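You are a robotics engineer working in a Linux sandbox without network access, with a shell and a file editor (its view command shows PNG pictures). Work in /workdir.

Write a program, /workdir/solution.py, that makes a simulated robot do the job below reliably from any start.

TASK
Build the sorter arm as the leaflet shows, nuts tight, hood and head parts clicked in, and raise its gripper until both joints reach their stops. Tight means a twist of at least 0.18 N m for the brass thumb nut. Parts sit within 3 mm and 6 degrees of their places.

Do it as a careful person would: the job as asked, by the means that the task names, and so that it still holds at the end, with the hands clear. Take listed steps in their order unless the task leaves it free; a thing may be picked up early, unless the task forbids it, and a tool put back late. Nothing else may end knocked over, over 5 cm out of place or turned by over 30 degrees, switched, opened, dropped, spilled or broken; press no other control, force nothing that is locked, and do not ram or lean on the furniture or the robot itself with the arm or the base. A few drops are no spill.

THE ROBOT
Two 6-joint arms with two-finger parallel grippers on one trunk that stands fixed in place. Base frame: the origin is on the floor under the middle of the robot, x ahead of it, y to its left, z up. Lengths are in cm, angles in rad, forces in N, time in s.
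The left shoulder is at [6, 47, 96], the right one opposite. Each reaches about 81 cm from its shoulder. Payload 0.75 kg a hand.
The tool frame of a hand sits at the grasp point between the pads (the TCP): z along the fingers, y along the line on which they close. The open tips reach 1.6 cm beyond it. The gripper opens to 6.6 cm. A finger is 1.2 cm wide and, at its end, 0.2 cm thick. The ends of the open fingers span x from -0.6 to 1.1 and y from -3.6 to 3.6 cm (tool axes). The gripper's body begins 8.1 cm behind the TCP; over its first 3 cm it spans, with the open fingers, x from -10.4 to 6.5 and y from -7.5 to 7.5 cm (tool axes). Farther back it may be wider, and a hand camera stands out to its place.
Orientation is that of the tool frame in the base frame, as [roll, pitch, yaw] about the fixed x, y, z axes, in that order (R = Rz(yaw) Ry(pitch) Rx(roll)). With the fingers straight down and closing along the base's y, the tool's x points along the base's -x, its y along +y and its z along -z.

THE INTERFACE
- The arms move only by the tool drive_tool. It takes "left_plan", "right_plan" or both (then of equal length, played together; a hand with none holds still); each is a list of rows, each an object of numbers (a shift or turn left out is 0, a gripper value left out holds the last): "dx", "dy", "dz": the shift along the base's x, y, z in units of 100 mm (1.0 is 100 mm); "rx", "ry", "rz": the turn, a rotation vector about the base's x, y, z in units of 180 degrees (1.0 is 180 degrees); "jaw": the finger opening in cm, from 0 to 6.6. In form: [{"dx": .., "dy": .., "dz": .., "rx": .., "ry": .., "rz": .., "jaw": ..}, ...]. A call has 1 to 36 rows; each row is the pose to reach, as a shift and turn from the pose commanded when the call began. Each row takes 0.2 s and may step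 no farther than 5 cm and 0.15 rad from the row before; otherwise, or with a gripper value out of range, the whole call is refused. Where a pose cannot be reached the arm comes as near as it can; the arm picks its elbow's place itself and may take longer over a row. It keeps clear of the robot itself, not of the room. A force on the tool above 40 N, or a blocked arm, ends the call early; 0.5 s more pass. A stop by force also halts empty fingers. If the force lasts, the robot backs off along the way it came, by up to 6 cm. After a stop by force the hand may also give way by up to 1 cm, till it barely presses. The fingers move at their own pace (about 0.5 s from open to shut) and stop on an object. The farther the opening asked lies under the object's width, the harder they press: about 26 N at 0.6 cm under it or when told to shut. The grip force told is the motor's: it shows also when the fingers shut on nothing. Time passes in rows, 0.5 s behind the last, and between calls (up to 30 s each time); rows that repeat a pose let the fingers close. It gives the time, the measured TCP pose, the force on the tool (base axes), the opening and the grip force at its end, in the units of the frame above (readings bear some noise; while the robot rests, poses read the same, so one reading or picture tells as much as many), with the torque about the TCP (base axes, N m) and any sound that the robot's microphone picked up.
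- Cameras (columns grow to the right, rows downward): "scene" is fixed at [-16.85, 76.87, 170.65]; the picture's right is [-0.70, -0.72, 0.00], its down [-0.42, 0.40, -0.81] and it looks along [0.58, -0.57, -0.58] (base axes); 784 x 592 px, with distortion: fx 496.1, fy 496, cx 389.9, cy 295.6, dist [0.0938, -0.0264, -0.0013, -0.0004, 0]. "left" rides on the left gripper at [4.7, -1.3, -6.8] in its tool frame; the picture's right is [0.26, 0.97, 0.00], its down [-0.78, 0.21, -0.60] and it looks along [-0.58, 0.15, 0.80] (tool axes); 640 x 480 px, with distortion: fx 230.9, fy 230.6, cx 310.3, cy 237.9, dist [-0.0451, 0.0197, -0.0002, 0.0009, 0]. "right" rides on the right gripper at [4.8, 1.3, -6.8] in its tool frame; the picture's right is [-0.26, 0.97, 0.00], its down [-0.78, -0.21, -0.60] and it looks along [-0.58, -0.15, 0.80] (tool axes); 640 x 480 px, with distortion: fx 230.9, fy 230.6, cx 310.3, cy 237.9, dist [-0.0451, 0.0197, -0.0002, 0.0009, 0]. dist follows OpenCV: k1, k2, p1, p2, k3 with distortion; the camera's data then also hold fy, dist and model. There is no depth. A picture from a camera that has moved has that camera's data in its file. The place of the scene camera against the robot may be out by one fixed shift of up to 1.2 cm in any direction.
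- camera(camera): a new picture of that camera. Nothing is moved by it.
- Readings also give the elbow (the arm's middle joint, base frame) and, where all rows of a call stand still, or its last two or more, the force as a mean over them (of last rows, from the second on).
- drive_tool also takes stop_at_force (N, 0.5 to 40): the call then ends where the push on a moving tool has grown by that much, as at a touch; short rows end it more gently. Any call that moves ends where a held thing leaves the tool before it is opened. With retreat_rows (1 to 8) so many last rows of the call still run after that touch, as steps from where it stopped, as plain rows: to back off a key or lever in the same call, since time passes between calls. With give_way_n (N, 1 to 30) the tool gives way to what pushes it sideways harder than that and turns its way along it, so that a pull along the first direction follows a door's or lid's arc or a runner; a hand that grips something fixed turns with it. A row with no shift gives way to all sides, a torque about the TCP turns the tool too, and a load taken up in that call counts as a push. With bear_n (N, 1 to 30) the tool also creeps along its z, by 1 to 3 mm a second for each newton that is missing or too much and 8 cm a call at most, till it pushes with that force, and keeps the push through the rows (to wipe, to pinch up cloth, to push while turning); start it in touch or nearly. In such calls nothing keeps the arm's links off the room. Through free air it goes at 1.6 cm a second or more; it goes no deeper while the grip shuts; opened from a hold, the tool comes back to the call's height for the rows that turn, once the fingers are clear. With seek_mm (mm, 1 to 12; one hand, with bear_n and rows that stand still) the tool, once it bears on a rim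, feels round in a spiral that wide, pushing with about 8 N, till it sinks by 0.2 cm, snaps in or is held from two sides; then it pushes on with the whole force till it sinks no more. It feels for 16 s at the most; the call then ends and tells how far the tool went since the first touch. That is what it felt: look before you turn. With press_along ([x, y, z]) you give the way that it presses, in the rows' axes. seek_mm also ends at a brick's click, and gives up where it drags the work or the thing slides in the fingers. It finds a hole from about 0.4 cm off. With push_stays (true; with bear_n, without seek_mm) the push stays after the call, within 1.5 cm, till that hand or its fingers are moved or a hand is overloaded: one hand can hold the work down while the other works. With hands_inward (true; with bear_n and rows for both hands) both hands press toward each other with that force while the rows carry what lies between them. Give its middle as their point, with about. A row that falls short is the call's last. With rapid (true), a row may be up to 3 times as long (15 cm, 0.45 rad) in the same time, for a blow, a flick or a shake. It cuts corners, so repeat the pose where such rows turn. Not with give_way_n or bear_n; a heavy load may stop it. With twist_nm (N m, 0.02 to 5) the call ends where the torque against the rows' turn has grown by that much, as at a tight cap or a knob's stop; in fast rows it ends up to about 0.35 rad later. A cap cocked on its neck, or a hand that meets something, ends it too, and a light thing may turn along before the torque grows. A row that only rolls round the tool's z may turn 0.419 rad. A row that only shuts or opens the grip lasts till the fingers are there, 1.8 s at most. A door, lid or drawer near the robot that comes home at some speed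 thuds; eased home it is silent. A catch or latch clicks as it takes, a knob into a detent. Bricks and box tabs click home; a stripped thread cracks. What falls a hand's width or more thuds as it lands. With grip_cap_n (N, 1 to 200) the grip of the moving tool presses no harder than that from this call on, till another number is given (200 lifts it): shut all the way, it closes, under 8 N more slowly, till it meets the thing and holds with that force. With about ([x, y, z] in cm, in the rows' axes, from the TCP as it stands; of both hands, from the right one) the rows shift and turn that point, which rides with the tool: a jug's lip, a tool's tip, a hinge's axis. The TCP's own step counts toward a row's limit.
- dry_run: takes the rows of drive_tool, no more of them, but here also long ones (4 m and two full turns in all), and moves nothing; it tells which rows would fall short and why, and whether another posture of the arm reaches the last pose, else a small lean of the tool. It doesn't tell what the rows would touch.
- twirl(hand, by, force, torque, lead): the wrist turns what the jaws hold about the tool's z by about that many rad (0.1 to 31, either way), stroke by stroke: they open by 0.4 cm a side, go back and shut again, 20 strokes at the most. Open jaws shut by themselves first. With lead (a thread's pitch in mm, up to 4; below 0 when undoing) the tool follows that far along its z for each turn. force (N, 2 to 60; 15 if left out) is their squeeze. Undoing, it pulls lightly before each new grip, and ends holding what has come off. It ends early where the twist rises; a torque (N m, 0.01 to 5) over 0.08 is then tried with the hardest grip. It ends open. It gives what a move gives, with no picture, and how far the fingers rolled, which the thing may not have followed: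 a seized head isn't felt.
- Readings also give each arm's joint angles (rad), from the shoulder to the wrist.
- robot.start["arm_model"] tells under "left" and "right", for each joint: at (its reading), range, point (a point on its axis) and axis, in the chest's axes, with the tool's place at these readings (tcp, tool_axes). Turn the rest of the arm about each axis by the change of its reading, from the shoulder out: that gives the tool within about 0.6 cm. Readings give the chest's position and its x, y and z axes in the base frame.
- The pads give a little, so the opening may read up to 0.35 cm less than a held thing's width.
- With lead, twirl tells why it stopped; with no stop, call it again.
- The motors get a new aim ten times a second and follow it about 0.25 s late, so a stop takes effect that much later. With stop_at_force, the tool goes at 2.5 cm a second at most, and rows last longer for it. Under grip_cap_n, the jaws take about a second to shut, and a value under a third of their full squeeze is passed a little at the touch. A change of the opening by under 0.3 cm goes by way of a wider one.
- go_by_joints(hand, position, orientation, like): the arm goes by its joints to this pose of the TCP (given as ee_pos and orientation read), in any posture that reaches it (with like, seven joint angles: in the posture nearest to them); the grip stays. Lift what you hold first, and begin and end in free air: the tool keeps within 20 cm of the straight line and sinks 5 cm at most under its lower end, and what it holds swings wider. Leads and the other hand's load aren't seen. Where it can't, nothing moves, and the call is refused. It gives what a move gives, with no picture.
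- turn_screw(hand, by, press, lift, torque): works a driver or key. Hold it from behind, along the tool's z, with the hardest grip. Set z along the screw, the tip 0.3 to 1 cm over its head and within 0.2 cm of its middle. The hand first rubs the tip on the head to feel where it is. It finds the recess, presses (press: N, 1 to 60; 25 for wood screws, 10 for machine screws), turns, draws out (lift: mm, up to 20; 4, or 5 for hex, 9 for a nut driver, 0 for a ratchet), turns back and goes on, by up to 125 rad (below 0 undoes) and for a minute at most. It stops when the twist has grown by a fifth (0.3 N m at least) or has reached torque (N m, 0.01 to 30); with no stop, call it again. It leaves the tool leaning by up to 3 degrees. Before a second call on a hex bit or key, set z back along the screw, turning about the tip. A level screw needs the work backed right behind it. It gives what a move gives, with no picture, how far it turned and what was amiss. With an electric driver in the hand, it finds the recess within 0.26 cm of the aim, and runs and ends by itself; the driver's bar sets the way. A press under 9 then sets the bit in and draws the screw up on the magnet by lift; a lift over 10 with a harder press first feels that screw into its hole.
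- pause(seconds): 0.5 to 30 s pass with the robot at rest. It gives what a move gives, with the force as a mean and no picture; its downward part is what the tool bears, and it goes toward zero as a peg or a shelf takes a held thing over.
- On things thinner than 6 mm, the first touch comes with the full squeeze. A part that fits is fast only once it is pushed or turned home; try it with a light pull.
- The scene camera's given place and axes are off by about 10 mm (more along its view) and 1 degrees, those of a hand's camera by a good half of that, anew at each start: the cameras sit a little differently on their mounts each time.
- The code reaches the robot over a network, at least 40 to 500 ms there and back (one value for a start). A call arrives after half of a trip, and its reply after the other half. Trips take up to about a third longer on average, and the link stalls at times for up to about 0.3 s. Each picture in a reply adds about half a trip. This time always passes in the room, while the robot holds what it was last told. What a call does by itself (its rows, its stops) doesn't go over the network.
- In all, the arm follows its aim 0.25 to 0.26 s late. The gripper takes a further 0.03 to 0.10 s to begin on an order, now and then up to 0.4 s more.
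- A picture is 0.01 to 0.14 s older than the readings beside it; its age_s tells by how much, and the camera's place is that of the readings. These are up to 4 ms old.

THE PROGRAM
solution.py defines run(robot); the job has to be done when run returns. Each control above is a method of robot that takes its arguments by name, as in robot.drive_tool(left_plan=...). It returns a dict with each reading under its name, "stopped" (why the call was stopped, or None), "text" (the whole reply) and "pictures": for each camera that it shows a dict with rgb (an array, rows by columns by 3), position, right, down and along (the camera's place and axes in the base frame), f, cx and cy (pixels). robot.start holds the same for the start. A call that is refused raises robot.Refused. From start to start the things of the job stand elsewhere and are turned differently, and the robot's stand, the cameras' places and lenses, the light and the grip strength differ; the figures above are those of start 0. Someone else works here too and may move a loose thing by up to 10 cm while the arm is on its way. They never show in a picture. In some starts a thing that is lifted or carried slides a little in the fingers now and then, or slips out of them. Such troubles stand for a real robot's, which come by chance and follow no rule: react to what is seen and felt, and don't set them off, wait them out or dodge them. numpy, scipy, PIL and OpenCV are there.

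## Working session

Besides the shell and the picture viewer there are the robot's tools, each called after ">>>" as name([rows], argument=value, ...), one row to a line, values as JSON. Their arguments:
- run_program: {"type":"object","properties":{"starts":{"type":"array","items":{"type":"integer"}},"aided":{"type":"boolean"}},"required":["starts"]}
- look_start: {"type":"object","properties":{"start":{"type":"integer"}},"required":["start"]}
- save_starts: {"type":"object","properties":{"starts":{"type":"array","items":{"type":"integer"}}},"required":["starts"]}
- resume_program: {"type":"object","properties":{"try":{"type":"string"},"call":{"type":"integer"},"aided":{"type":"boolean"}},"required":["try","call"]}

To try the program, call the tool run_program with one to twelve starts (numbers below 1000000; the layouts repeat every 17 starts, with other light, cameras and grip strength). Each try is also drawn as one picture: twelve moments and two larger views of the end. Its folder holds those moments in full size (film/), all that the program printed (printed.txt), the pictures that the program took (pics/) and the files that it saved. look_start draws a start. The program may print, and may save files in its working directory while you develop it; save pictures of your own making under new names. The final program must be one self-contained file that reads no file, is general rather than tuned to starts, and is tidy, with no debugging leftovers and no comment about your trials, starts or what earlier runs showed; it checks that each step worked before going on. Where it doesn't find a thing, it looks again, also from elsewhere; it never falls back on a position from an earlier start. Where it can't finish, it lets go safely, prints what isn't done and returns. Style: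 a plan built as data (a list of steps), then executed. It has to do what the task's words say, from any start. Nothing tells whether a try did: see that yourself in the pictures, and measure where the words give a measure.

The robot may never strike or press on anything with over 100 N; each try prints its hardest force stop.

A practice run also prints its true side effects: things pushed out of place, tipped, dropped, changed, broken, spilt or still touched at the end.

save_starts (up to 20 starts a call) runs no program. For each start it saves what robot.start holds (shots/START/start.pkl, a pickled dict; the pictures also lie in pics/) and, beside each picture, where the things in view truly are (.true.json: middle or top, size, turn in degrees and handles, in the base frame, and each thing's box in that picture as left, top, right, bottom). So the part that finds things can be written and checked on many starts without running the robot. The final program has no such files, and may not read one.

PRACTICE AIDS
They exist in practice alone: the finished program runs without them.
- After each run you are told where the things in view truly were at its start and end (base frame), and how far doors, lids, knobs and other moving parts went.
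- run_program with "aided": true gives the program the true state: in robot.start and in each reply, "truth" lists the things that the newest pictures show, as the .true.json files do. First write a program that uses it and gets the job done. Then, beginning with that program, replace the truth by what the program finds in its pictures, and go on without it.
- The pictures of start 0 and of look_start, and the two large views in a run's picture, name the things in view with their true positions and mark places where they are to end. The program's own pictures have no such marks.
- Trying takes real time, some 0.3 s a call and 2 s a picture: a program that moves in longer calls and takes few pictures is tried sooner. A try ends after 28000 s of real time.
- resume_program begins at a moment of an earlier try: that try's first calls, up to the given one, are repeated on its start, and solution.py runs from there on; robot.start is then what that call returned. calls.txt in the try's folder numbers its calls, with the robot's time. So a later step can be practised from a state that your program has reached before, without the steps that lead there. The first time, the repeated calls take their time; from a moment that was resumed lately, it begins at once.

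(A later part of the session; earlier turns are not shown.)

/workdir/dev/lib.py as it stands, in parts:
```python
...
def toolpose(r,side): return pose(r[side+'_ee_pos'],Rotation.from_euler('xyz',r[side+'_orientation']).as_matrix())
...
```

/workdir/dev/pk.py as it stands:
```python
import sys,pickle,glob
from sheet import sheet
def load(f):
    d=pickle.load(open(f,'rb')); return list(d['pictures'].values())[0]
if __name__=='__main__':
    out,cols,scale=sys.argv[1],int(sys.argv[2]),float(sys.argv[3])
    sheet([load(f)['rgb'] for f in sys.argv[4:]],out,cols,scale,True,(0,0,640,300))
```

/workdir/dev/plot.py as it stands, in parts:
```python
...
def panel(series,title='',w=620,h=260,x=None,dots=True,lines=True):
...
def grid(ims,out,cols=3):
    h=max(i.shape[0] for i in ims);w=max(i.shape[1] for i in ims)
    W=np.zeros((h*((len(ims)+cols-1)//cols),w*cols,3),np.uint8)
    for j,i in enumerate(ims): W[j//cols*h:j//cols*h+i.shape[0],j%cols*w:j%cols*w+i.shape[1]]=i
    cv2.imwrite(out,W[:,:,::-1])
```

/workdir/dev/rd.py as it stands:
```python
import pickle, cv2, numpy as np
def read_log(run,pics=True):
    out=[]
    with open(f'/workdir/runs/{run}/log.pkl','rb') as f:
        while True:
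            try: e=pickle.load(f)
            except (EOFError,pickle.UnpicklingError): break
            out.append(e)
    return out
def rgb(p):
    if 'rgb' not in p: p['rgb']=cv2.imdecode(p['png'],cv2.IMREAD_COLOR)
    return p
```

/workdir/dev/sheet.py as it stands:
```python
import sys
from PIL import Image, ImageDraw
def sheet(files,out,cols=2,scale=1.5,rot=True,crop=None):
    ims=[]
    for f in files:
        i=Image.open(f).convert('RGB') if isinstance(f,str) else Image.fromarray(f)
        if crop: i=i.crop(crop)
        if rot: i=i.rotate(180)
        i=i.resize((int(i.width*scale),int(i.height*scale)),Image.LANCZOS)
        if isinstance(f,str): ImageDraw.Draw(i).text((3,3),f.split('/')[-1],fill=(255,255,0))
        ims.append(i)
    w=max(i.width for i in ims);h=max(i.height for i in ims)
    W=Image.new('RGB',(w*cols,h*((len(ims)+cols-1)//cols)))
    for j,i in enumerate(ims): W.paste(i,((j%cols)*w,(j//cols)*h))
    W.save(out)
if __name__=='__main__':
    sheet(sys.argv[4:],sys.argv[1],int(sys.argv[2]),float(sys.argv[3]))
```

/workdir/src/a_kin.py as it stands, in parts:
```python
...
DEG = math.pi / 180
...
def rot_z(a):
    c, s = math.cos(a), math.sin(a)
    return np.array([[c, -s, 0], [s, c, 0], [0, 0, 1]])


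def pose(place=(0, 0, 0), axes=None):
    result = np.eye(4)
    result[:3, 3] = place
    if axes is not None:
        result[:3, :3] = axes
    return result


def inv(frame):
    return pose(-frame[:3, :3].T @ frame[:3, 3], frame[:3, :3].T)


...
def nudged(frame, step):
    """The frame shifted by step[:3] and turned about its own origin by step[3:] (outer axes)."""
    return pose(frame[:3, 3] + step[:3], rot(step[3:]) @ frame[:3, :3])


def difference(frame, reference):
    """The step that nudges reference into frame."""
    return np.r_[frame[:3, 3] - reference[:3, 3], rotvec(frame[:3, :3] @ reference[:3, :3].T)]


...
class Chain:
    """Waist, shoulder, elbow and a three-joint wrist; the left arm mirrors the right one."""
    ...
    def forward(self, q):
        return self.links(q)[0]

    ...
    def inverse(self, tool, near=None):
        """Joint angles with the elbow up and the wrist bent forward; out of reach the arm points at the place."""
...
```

View /workdir/v/a.png

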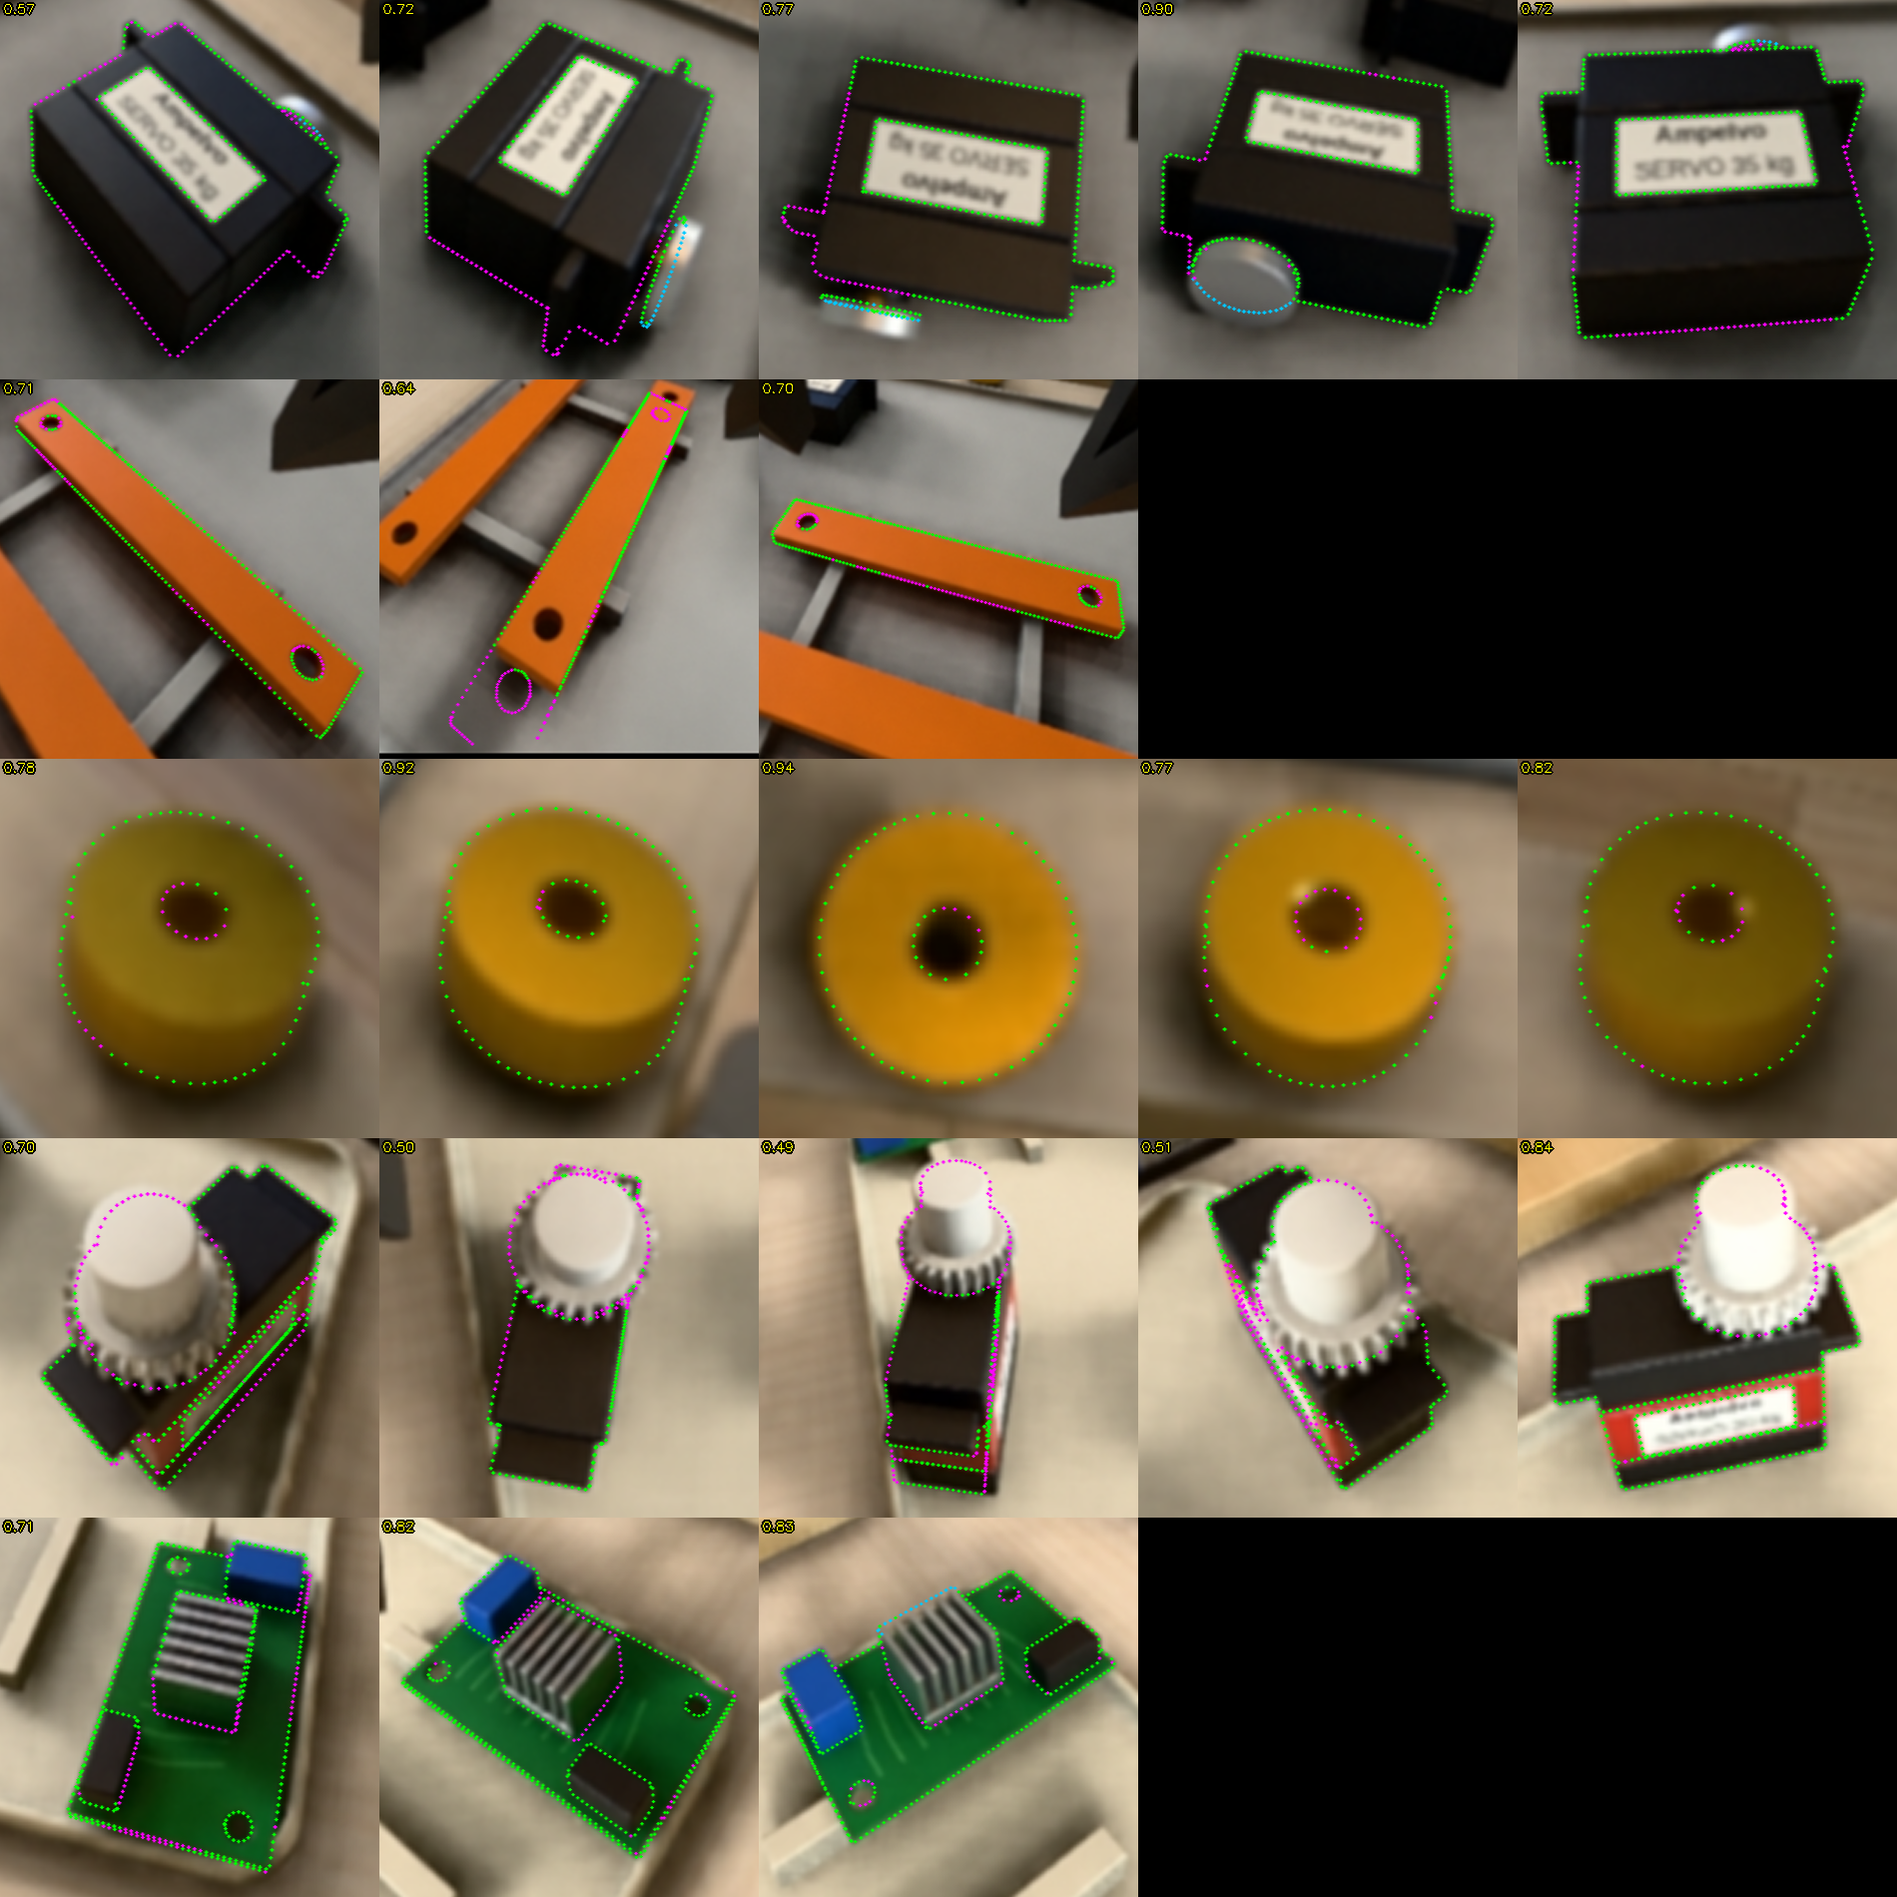

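```bash
cd /workdir/dev && python fitparts.py battery hood cam claw wservo
```

```text
battery 0 3.87 5
battery 180 3.88 5
hy=1.66  h=1.99(~0.04)  lx=2.63  ly=1.23
hood 0 2.98 3
hood 180 2.98 3
hy=2.40  h=3.01
cam 0 2.87 3
cam 180 2.05 3
hx=0.69  hy=1.29  lz=3.40(~0.09)  l1=1.22(~0.06)  lr=0.66(~0.09)
claw 0 3.8 5
claw 180 0.31 0
hx=1.28  hy=1.54  h=2.15(~0.05)  a0=0.63  a1=1.35(~0.03)  mx=3.60(~0.07)  b0=1.41(~0.04)  b1=2.09(~0.05)  c0=0.42(~0.05)  c1=0.77(~0.08)  z0=1.00(~0.07)  z1=1.72(~0.06)
wservo 0 3.74 5
wservo 180 2.97 5
hx=0.75  hy=1.47  b0=0.67  b1=1.99(~0.04)  h=2.63(~0.04)  ex=0.61  e0=2.18(~0.05)  e1=2.21(~0.04)  ly=1.07  l0=0.73(~0.04)  l1=1.76(~0.04)  gy=0.74  g0=3.02(~0.06)  g1=3.22(~0.06)  gr=0.65
```

View /workdir/v/a.png

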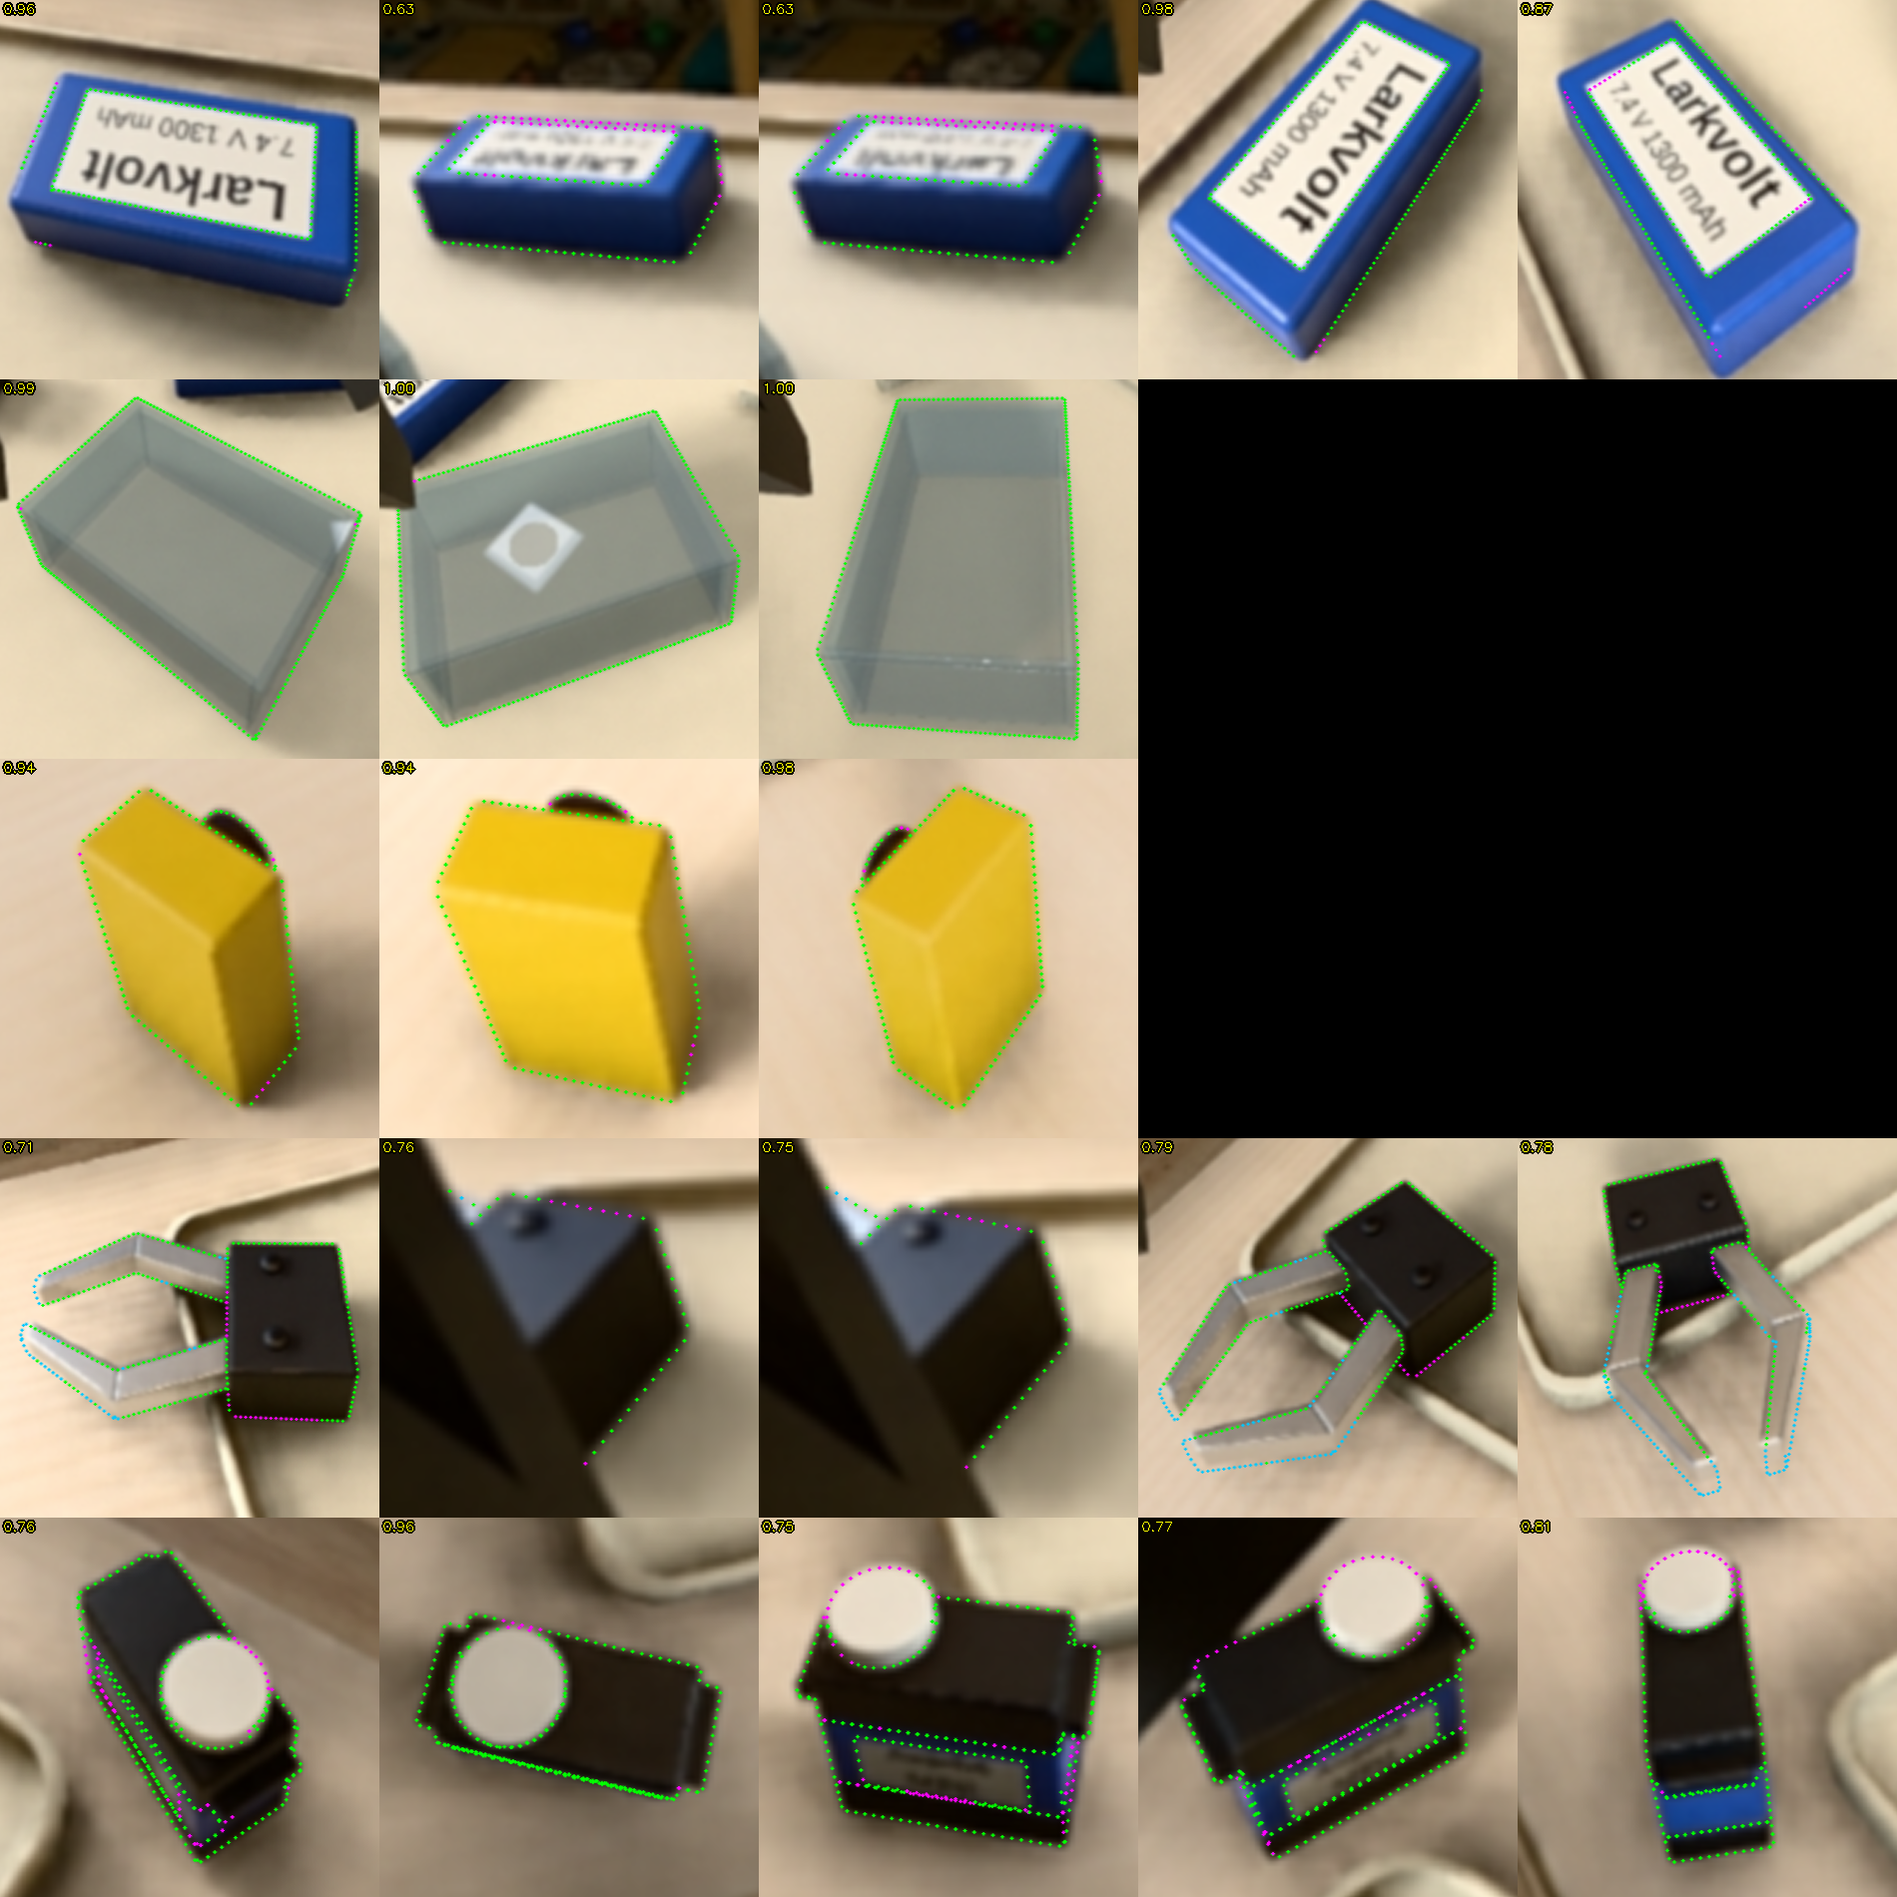

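```bash
cd /workdir/dev && cat > err1.py <<'E'
from models0 import *
from scipy.optimize import least_squares
par,frames=pickle.load(open('basefit2.pkl','rb')); M=pickle.load(open('mount16.pkl','rb'))
B=pose([36.5,6.1,75],rot_z(-90*DEG))
for s,idx in (('left',range(11)),('right',range(11,21))):
    ch=Chain([6,47 if s=='left' else -47,96],-1 if s=='left' else 1); Q=[];TT=[]
    for i in idx:
        d=pickle.load(open(f'../runs/005_start16/b{i:02d}.pkl','rb'))['state']
        q=np.array(d[s+'_joint angles'])[[0,1,3,4,5,6]]; T=B@inv(frames[i])@inv(M[s]); e=difference(T,toolpose(d,s))
        print(s,i,q,'err',e[:3],e[3:]/DEG,'dq mrad',((ch.inverse(T,q)-q)*1000).round(0)); Q.append(q);TT.append((T,toolpose(d,s)))
    def res(x,w=1):
        return np.concatenate([difference(T,nudged(pose([6,0,96]),x[6:12])@pose([-6,0,-96])@ch.forward(q+x[:6]))*[1,1,1,20,20,20] for q,(T,R) in zip(Q,TT)]+[x[:6]/.05*.1,x[6:9]/.3*.1,x[9:12]/.005*.1])
    o=least_squares(res,np.zeros(12)); r=res(o.x)[:-12].reshape(-1,6); print('offsets deg',o.x[:6]/DEG,o.x[6:9],o.x[9:]/DEG); print(np.c_[r[:,:3],r[:,3:]/20/DEG])
E
python err1.py; python - <<'E'
import json,glob
for s in range(17):
    T=json.load(open(glob.glob(f'/workdir/shots/{s}/pics/*scene*.true.json')[0]))['things']
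    b=T[0]; print(s,b['centre'][:2],b['yaw'],' | ',' '.join(f"{t['name'].split()[0][:3]+t['name'].split()[-1][:2]}({t['centre'][0]-b['centre'][0]:.0f},{t['centre'][1]-b['centre'][1]:.0f}{',t%d'%t['tilt'] if t['tilt'] else ''})" for t in T[1:] if 'tilt' in t))
E
```

```text
left 0 [0.88 0.63 0.66 0.   1.85 0.88] err [-0.82 -0.39 -0.42] [-1.1  -0.99 -4.24] dq mrad [ 17. -54. 105.  -2. -79. -56.]
left 1 [0.73 0.38 1.31 0.   1.48 0.73] err [-0.71 -0.44 -0.29] [-0.76 -1.3  -4.3 ] dq mrad [ 20. -26.  50.  -7. -49. -53.]
left 2 [ 0.75  0.12  1.7   0.02  1.16 -0.03] err [-0.54 -0.16 -0.27] [-0.29 -1.85 -4.18] dq mrad [ 16. -26.  45.  -9. -46. -55.]
left 3 [ 0.66  0.24  1.58  0.16  1.24 -0.95] err [ 0.13  0.   -0.34] [-0.65 -1.16 -4.2 ] dq mrad [ -4.  -4.  16.   7. -25. -83.]
left 4 [ 0.46  0.21  1.92  0.52  0.91 -1.4 ] err [ 0.12  0.31 -0.51] [-0.43 -2.84 -3.33] dq mrad [ -6.  -4.  26.  11. -37. -96.]
left 5 [ 0.81 -0.06  2.26  0.01  0.51  0.01] err [-0.55 -0.17 -0.36] [ 0.23 -2.55 -3.59] dq mrad [ 24. -12.  38. -35. -55. -19.]
left 6 [ 1.11  0.09  2.07 -0.54  0.85  1.44] err [-1.02 -0.64 -0.52] [ 0.64 -0.3  -4.4 ] dq mrad [ 33.   1.  20. -16. -28. -24.]
left 7 [ 0.84  0.26  1.73 -0.    1.14  0.84] err [-0.72 -0.48 -0.37] [-0.88 -1.19 -4.2 ] dq mrad [ 22. -16.  37.  -5. -46. -47.]
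left 8 [ 1.37  0.14  2.23 -1.07  0.91  2.13] err [-1.28 -0.61 -0.91] [ 2.22  0.54 -3.57] dq mrad [ 38.  19.   7.  -1. -10. -26.]
left 9 [ 0.74  0.6   0.99 -0.04  1.62 -0.83] err [-0.26 -0.03 -0.34] [-0.83 -1.14 -4.27] dq mrad [  7. -34.  66.  -6. -60. -64.]
left 10 [ 0.53  0.57  1.1   0.27  1.56 -1.75] err [ 0.19 -0.   -0.48] [-1.47 -2.21 -3.74] dq mrad [ -1. -14.  38.  -3. -49. -82.]
offsets deg [ 0.52  0.7  -0.73  0.06 -1.54 -4.13] [-0.64  0.42 -0.37] [ 0.13 -0.16  0.47]
[[-0.19 -0.12  0.2  -0.05  0.02  0.01]
 [-0.29 -0.19  0.15  0.29 -0.08 -0.06]
 [-0.21  0.15  0.03  0.18 -0.1  -0.03]
 [ 0.45  0.18  0.06  0.13  0.89 -0.26]
 [ 0.26  0.18 -0.15 -0.08  0.41 -0.31]
 [-0.17  0.08 -0.27  0.01 -0.17  0.13]
 [-0.22 -0.18 -0.16  0.09  0.03  0.09]
 [-0.29 -0.13  0.06  0.09  0.03  0.09]
 [-0.14 -0.16 -0.27  0.04 -0.1   0.25]
 [ 0.18  0.16  0.28  0.12 -0.21  0.02]
 [ 0.54  0.08  0.02  0.09  0.04 -0.14]]
right 11 [0.92 0.8  0.48 0.   1.85 0.92] err [-0.33  0.37 -0.56] [-1.17 -2.76 -2.63] dq mrad [ 29. -30.  76. -54. -58.  62.]
right 12 [0.85 0.68 0.98 0.   1.51 0.85] err [-0.32  0.43 -0.55] [-1.87 -2.97 -1.45] dq mrad [ 32.  -1.  19. -60. -25.  64.]
right 13 [ 1.07  0.41  1.52 -0.44  1.05  1.25] err [-0.47  0.83 -0.38] [ 0.12 -3.22  0.01] dq mrad [ 39.   9.  15. -75. -23.  84.]
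right 14 [ 0.91  0.31  1.68 -0.07  0.74  0.16] err [-0.5   0.31 -0.55] [-0.76 -2.08 -0.22] dq mrad [ 31.  -0.  25. -75. -32.  75.]
right 15 [ 0.79  0.45  1.42  0.3   1.07 -0.9 ] err [-0.11 -0.16 -0.92] [-1.92 -2.01 -0.7 ] dq mrad [ 20.  -3.  28. -57. -36.  42.]
right 16 [ 0.91  0.71  0.92  0.02  1.52 -0.67] err [ 0.07 -0.05 -0.52] [-1.84 -3.1  -1.46] dq mrad [ 22.  -5.  26. -61. -28.  52.]
right 17 [ 1.07  0.68  1.17 -0.01  1.28  1.07] err [-0.3   0.52 -0.63] [-0.64 -3.09 -0.68] dq mrad [ 31.   5.  12. -59. -31.  63.]
right 18 [ 1.24  0.73  1.21 -0.37  1.1   1.39] err [-0.54  0.82 -0.44] [ 0.62 -2.95  0.07] dq mrad [ 31.  14.   2. -62. -21.  67.]
right 19 [ 1.18  0.52  1.65 -0.41  0.9   1.42] err [-0.53  0.87 -0.49] [ 0.53 -2.66  0.65] dq mrad [ 33.  16.   2. -69. -20.  75.]
right 20 [ 1.46  0.5   1.72 -1.12  1.13  2.07] err [-0.92  1.45 -0.34] [ 2.18 -2.18  1.9 ] dq mrad [ 32.  27. -11. -55.  -6.  68.]
offsets deg [ 1.16  0.38 -0.13 -3.26 -0.97  2.58] [-0.47  0.19 -0.47] [-0.05 -0.12 -0.34]
[[-0.09  0.07  0.15  0.17  0.22  0.01]
 [-0.12  0.19  0.17 -0.26  0.13 -0.02]
 [-0.17  0.14 -0.12 -0.1  -0.33 -0.03]
 [-0.08 -0.21 -0.1  -0.23  0.08 -0.06]
 [ 0.27 -0.35 -0.03 -0.06  0.09  0.23]
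 [ 0.28 -0.27  0.19 -0.3   0.1   0.07]
 [-0.05  0.13  0.07  0.14  0.    0.02]
 [-0.1   0.11 -0.08  0.05  0.05  0.05]
 [ 0.02  0.09 -0.06 -0.01 -0.16 -0.04]
 [ 0.01  0.13 -0.23  0.26  0.01 -0.2 ]]
0 [51.5, 11.1] -90.0  |  larse(-6,44) serst(3,38) larse(-6,26) serst(8,38) turse(-5,-26) serbo(7,-50,t13) batpa(-4,-33) branu(8,51) branu(3,25) boaho(6,-37) wrise(-8,-54) wrica(2,-44) clagr(-7,-45)
1 [51.5, 6.1] -90.0  |  larse(-4,42) serst(2,38) larse(-6,29) serst(7,38) turse(-5,-26) serbo(6,-27) batpa(-3,-34) branu(7,28) boaho(6,-37) wrise(-13,-38) wrica(-3,-52) clagr(-3,-44) cretr(0,-36)
2 [43.3, -3.5] -90.0  |  larse(0,39) serst(6,38) larse(-2,29) serst(11,38) turse(8,-57) serbo(9,-28) batpa(1,-31) branu(-10,35) branu(-9,44) boaho(9,-37) wrise(-2,-53) wrica(12,-45) clagr(5,-45)
3 [46.5, 6.0] -90.0  |  larse(-5,42) serst(2,40) larse(-6,34) serst(7,40) turse(-5,-26) serbo(3,-26,t16) batpa(-7,-34) branu(-14,19) branu(8,26) boaho(2,-42) wrise(-13,6) wrica(-8,-42) clagr(1,-54)
4 [41.5, 6.0] -90.0  |  larse(-6,43) serst(2,41) larse(-7,32) serst(7,41) turse(-8,-26) serbo(4,-24,t4) batpa(-2,-36) branu(4,30) branu(7,25,t8) boaho(-2,-55) wrise(4,-44) clagr(4,-36) cretr(0,-36)
5 [51.5, 1.1] -90.0  |  larse(-8,43) serst(2,40) larse(-7,32) serst(6,40) turse(-6,-31) serbo(4,-26) batpa(-8,-55) branu(-5,25,t7) branu(-13,17) boaho(3,-36) wrise(-12,-27) wrica(-9,-44) clagr(-7,-39)
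6 [41.5, 11.0] -90.0  |  larse(-5,39) serst(2,37) larse(-3,25) serst(8,37) turse(-3,-27) serbo(-9,-47,t8) batpa(-7,-35) branu(1,47,t23) branu(-5,32) boaho(5,-37) wrise(-8,-26) wrica(-4,-55) clagr(11,-53)
7 [41.5, 6.0] -90.0  |  larse(-7,43) serst(2,42) larse(-7,34) serst(7,41) turse(-3,-26) serbo(0,-50) batpa(-7,-34) branu(-2,32) branu(6,26,t6) boaho(5,-33) wrise(8,-25) wrica(7,-56) clagr(-5,-43)
8 [46.5, 11.1] -90.0  |  larse(-3,38) serst(3,38) larse(-6,29) serst(8,38) turse(2,-27) serbo(6,-44) batpa(-7,-32) branu(-12,31) branu(1,29) boaho(6,-37) wrise(-5,-54) wrica(-0,-53) clagr(-6,-47)
9 [41.5, 1.1] -90.0  |  larse(-5,39) serst(3,38) larse(-7,29) serst(8,38) turse(-5,-26) serbo(2,-25,t4) batpa(-4,-34) branu(-14,-2) branu(-12,35) boaho(6,-37) wrise(1,-53) wrica(7,-57) clagr(-3,-44)
10 [46.5, 6.0] -90.0  |  larse(-6,40) serst(1,38) larse(-8,27) serst(6,38) turse(3,-35) serbo(6,-27) batpa(-7,-34) branu(0,26) branu(7,25) boaho(-3,-44) wrise(-13,-43) wrica(-13,-36) clagr(9,-55)
11 [51.5, 1.1] -90.0  |  larse(-5,41) serst(3,38) larse(-6,31) serst(8,38) turse(-4,-23) serbo(5,-25) batpa(-7,-32) branu(2,26) branu(-2,53) boaho(-2,-57) wrise(4,-35) wrica(5,-52) gretr(0,34)
12 [41.5, -4.0] -90.0  |  larse(-4,43) serst(3,38) larse(-6,30) serst(8,38) turse(0,-21) serbo(-11,-43,t10) batpa(-8,-32) branu(-13,38) branu(7,24) boaho(5,-38) wrise(-1,-54) wrica(2,-44) clagr(-4,-44)
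13 [41.5, 11.0] -90.0  |  larse(-7,40) serst(2,39) larse(-7,30) serst(7,38) turse(-4,-25) serbo(2,-25,t4) batpa(-7,-35) branu(-13,4) branu(-4,24,t7) boaho(5,-36) wrise(4,-54) wrica(6,-46) clagr(-2,-46)
14 [41.5, 11.1] -90.0  |  larse(-2,37) serst(3,39) larse(-4,26) serst(8,39) turse(4,-46) serbo(-7,-25,t10) batpa(3,-55) branu(2,24) branu(-8,35) boaho(6,-37) wrise(-13,-32) wrica(-12,-43) clagr(-10,-38)
15 [35.4, 5.2] 83.0  |  larse(-3,36) serst(3,38) larse(-7,25) serst(8,38) turse(0,-26) serbo(8,-26) batpa(-7,-53) branu(-2,48,t20) branu(9,24) boaho(7,-36) wrise(-6,-28) wrica(0,-33) clagr(7,-50)
16 [36.5, 6.1] -90.0  |  larse(3,27) serst(3,38) larse(-6,29) serst(8,38) turse(-5,-25) serbo(7,-25,t5) batpa(-7,-35) branu(-6,50) branu(-13,38) boaho(2,-38) wrise(-12,-22) wrica(3,-56) clagr(-7,-48)
```

```bash
cd /workdir/dev && cat > an4.py <<'E'
from lib import *
ims=[]
for run in ('007_start16','007_start4'):
  rec=pickle.load(open(f'../runs/{run}/rec.pkl','rb'))
  for k,s in ((1,'left'),(2,'right')):
    C=np.array([r[k] for r in rec]); Q=np.array([np.array(r[3][s+'_joint angles'])[[0,1,3,4,5,6]] for r in rec])
    ch=Chain([6,47 if s=='left' else -47,96],-1 if s=='left' else 1)
    Q2=np.array([ch.inverse(toolpose(r[3],s),q) for r,q in zip(rec,Q)])
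    if run.endswith('16') or s=='right':
      for j in range(6): ims.append(panel([(C[:56,j]-C[0,j])*1000,(Q[:56,j]-C[0,j])*1000],f'{run} {s} j{j}',w=320,h=230))
      for j in range(6):
        d=np.diff(Q[55:,j]); ims.append(panel([(Q[56:,j]-C[56:,j])*1000],f'err vs move j{j}',w=320,h=200,x=d*1000,lines=False))
grid(ims,'../v/a.png',6)
print(rec[5][3]['text'])
E
python an4.py
```

```text
t: 10.5
left_ee_pos: [39.59, 39.15, 91.46]
left_orientation: [-3.134, -0.035, -3.138]
left_wrist_force: [-1.6, -0.4, 0.7]
left_torque: [0.0, 0.0, -0.02]
left_finger_gap: 6.62
left_gripper_force: 0.1
left_joint angles: [0.222, 0.089, 0.0, 1.965, 0.016, 1.121, 0.218]
left_elbow: [14.06, 45.24, 125.41]
right_ee_pos: [47.04, -11.01, 98.62]
right_orientation: [-3.126, -0.04, -3.138]
right_wrist_force: [0.8, 0.1, 1.2]
right_torque: [-0.05, 0.01, 0.03]
right_finger_gap: 6.63
right_gripper_force: 0.0
right_joint angles: [0.714, 0.829, 0.0, 0.517, 0.016, 1.836, 0.714]
right_elbow: [25.61, -29.75, 111.91]
left joints allow a turn about the tool's z of: [3.142, -2.793]
right joints allow a turn about the tool's z of: [2.269, -3.665]
chest position: [0.01, -0.0, 96.0]
chest axes: [[1.0, 0.0, 0.0], [0.0, 1.0, 0.0], [0.0, 0.0, 1.0]]
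```

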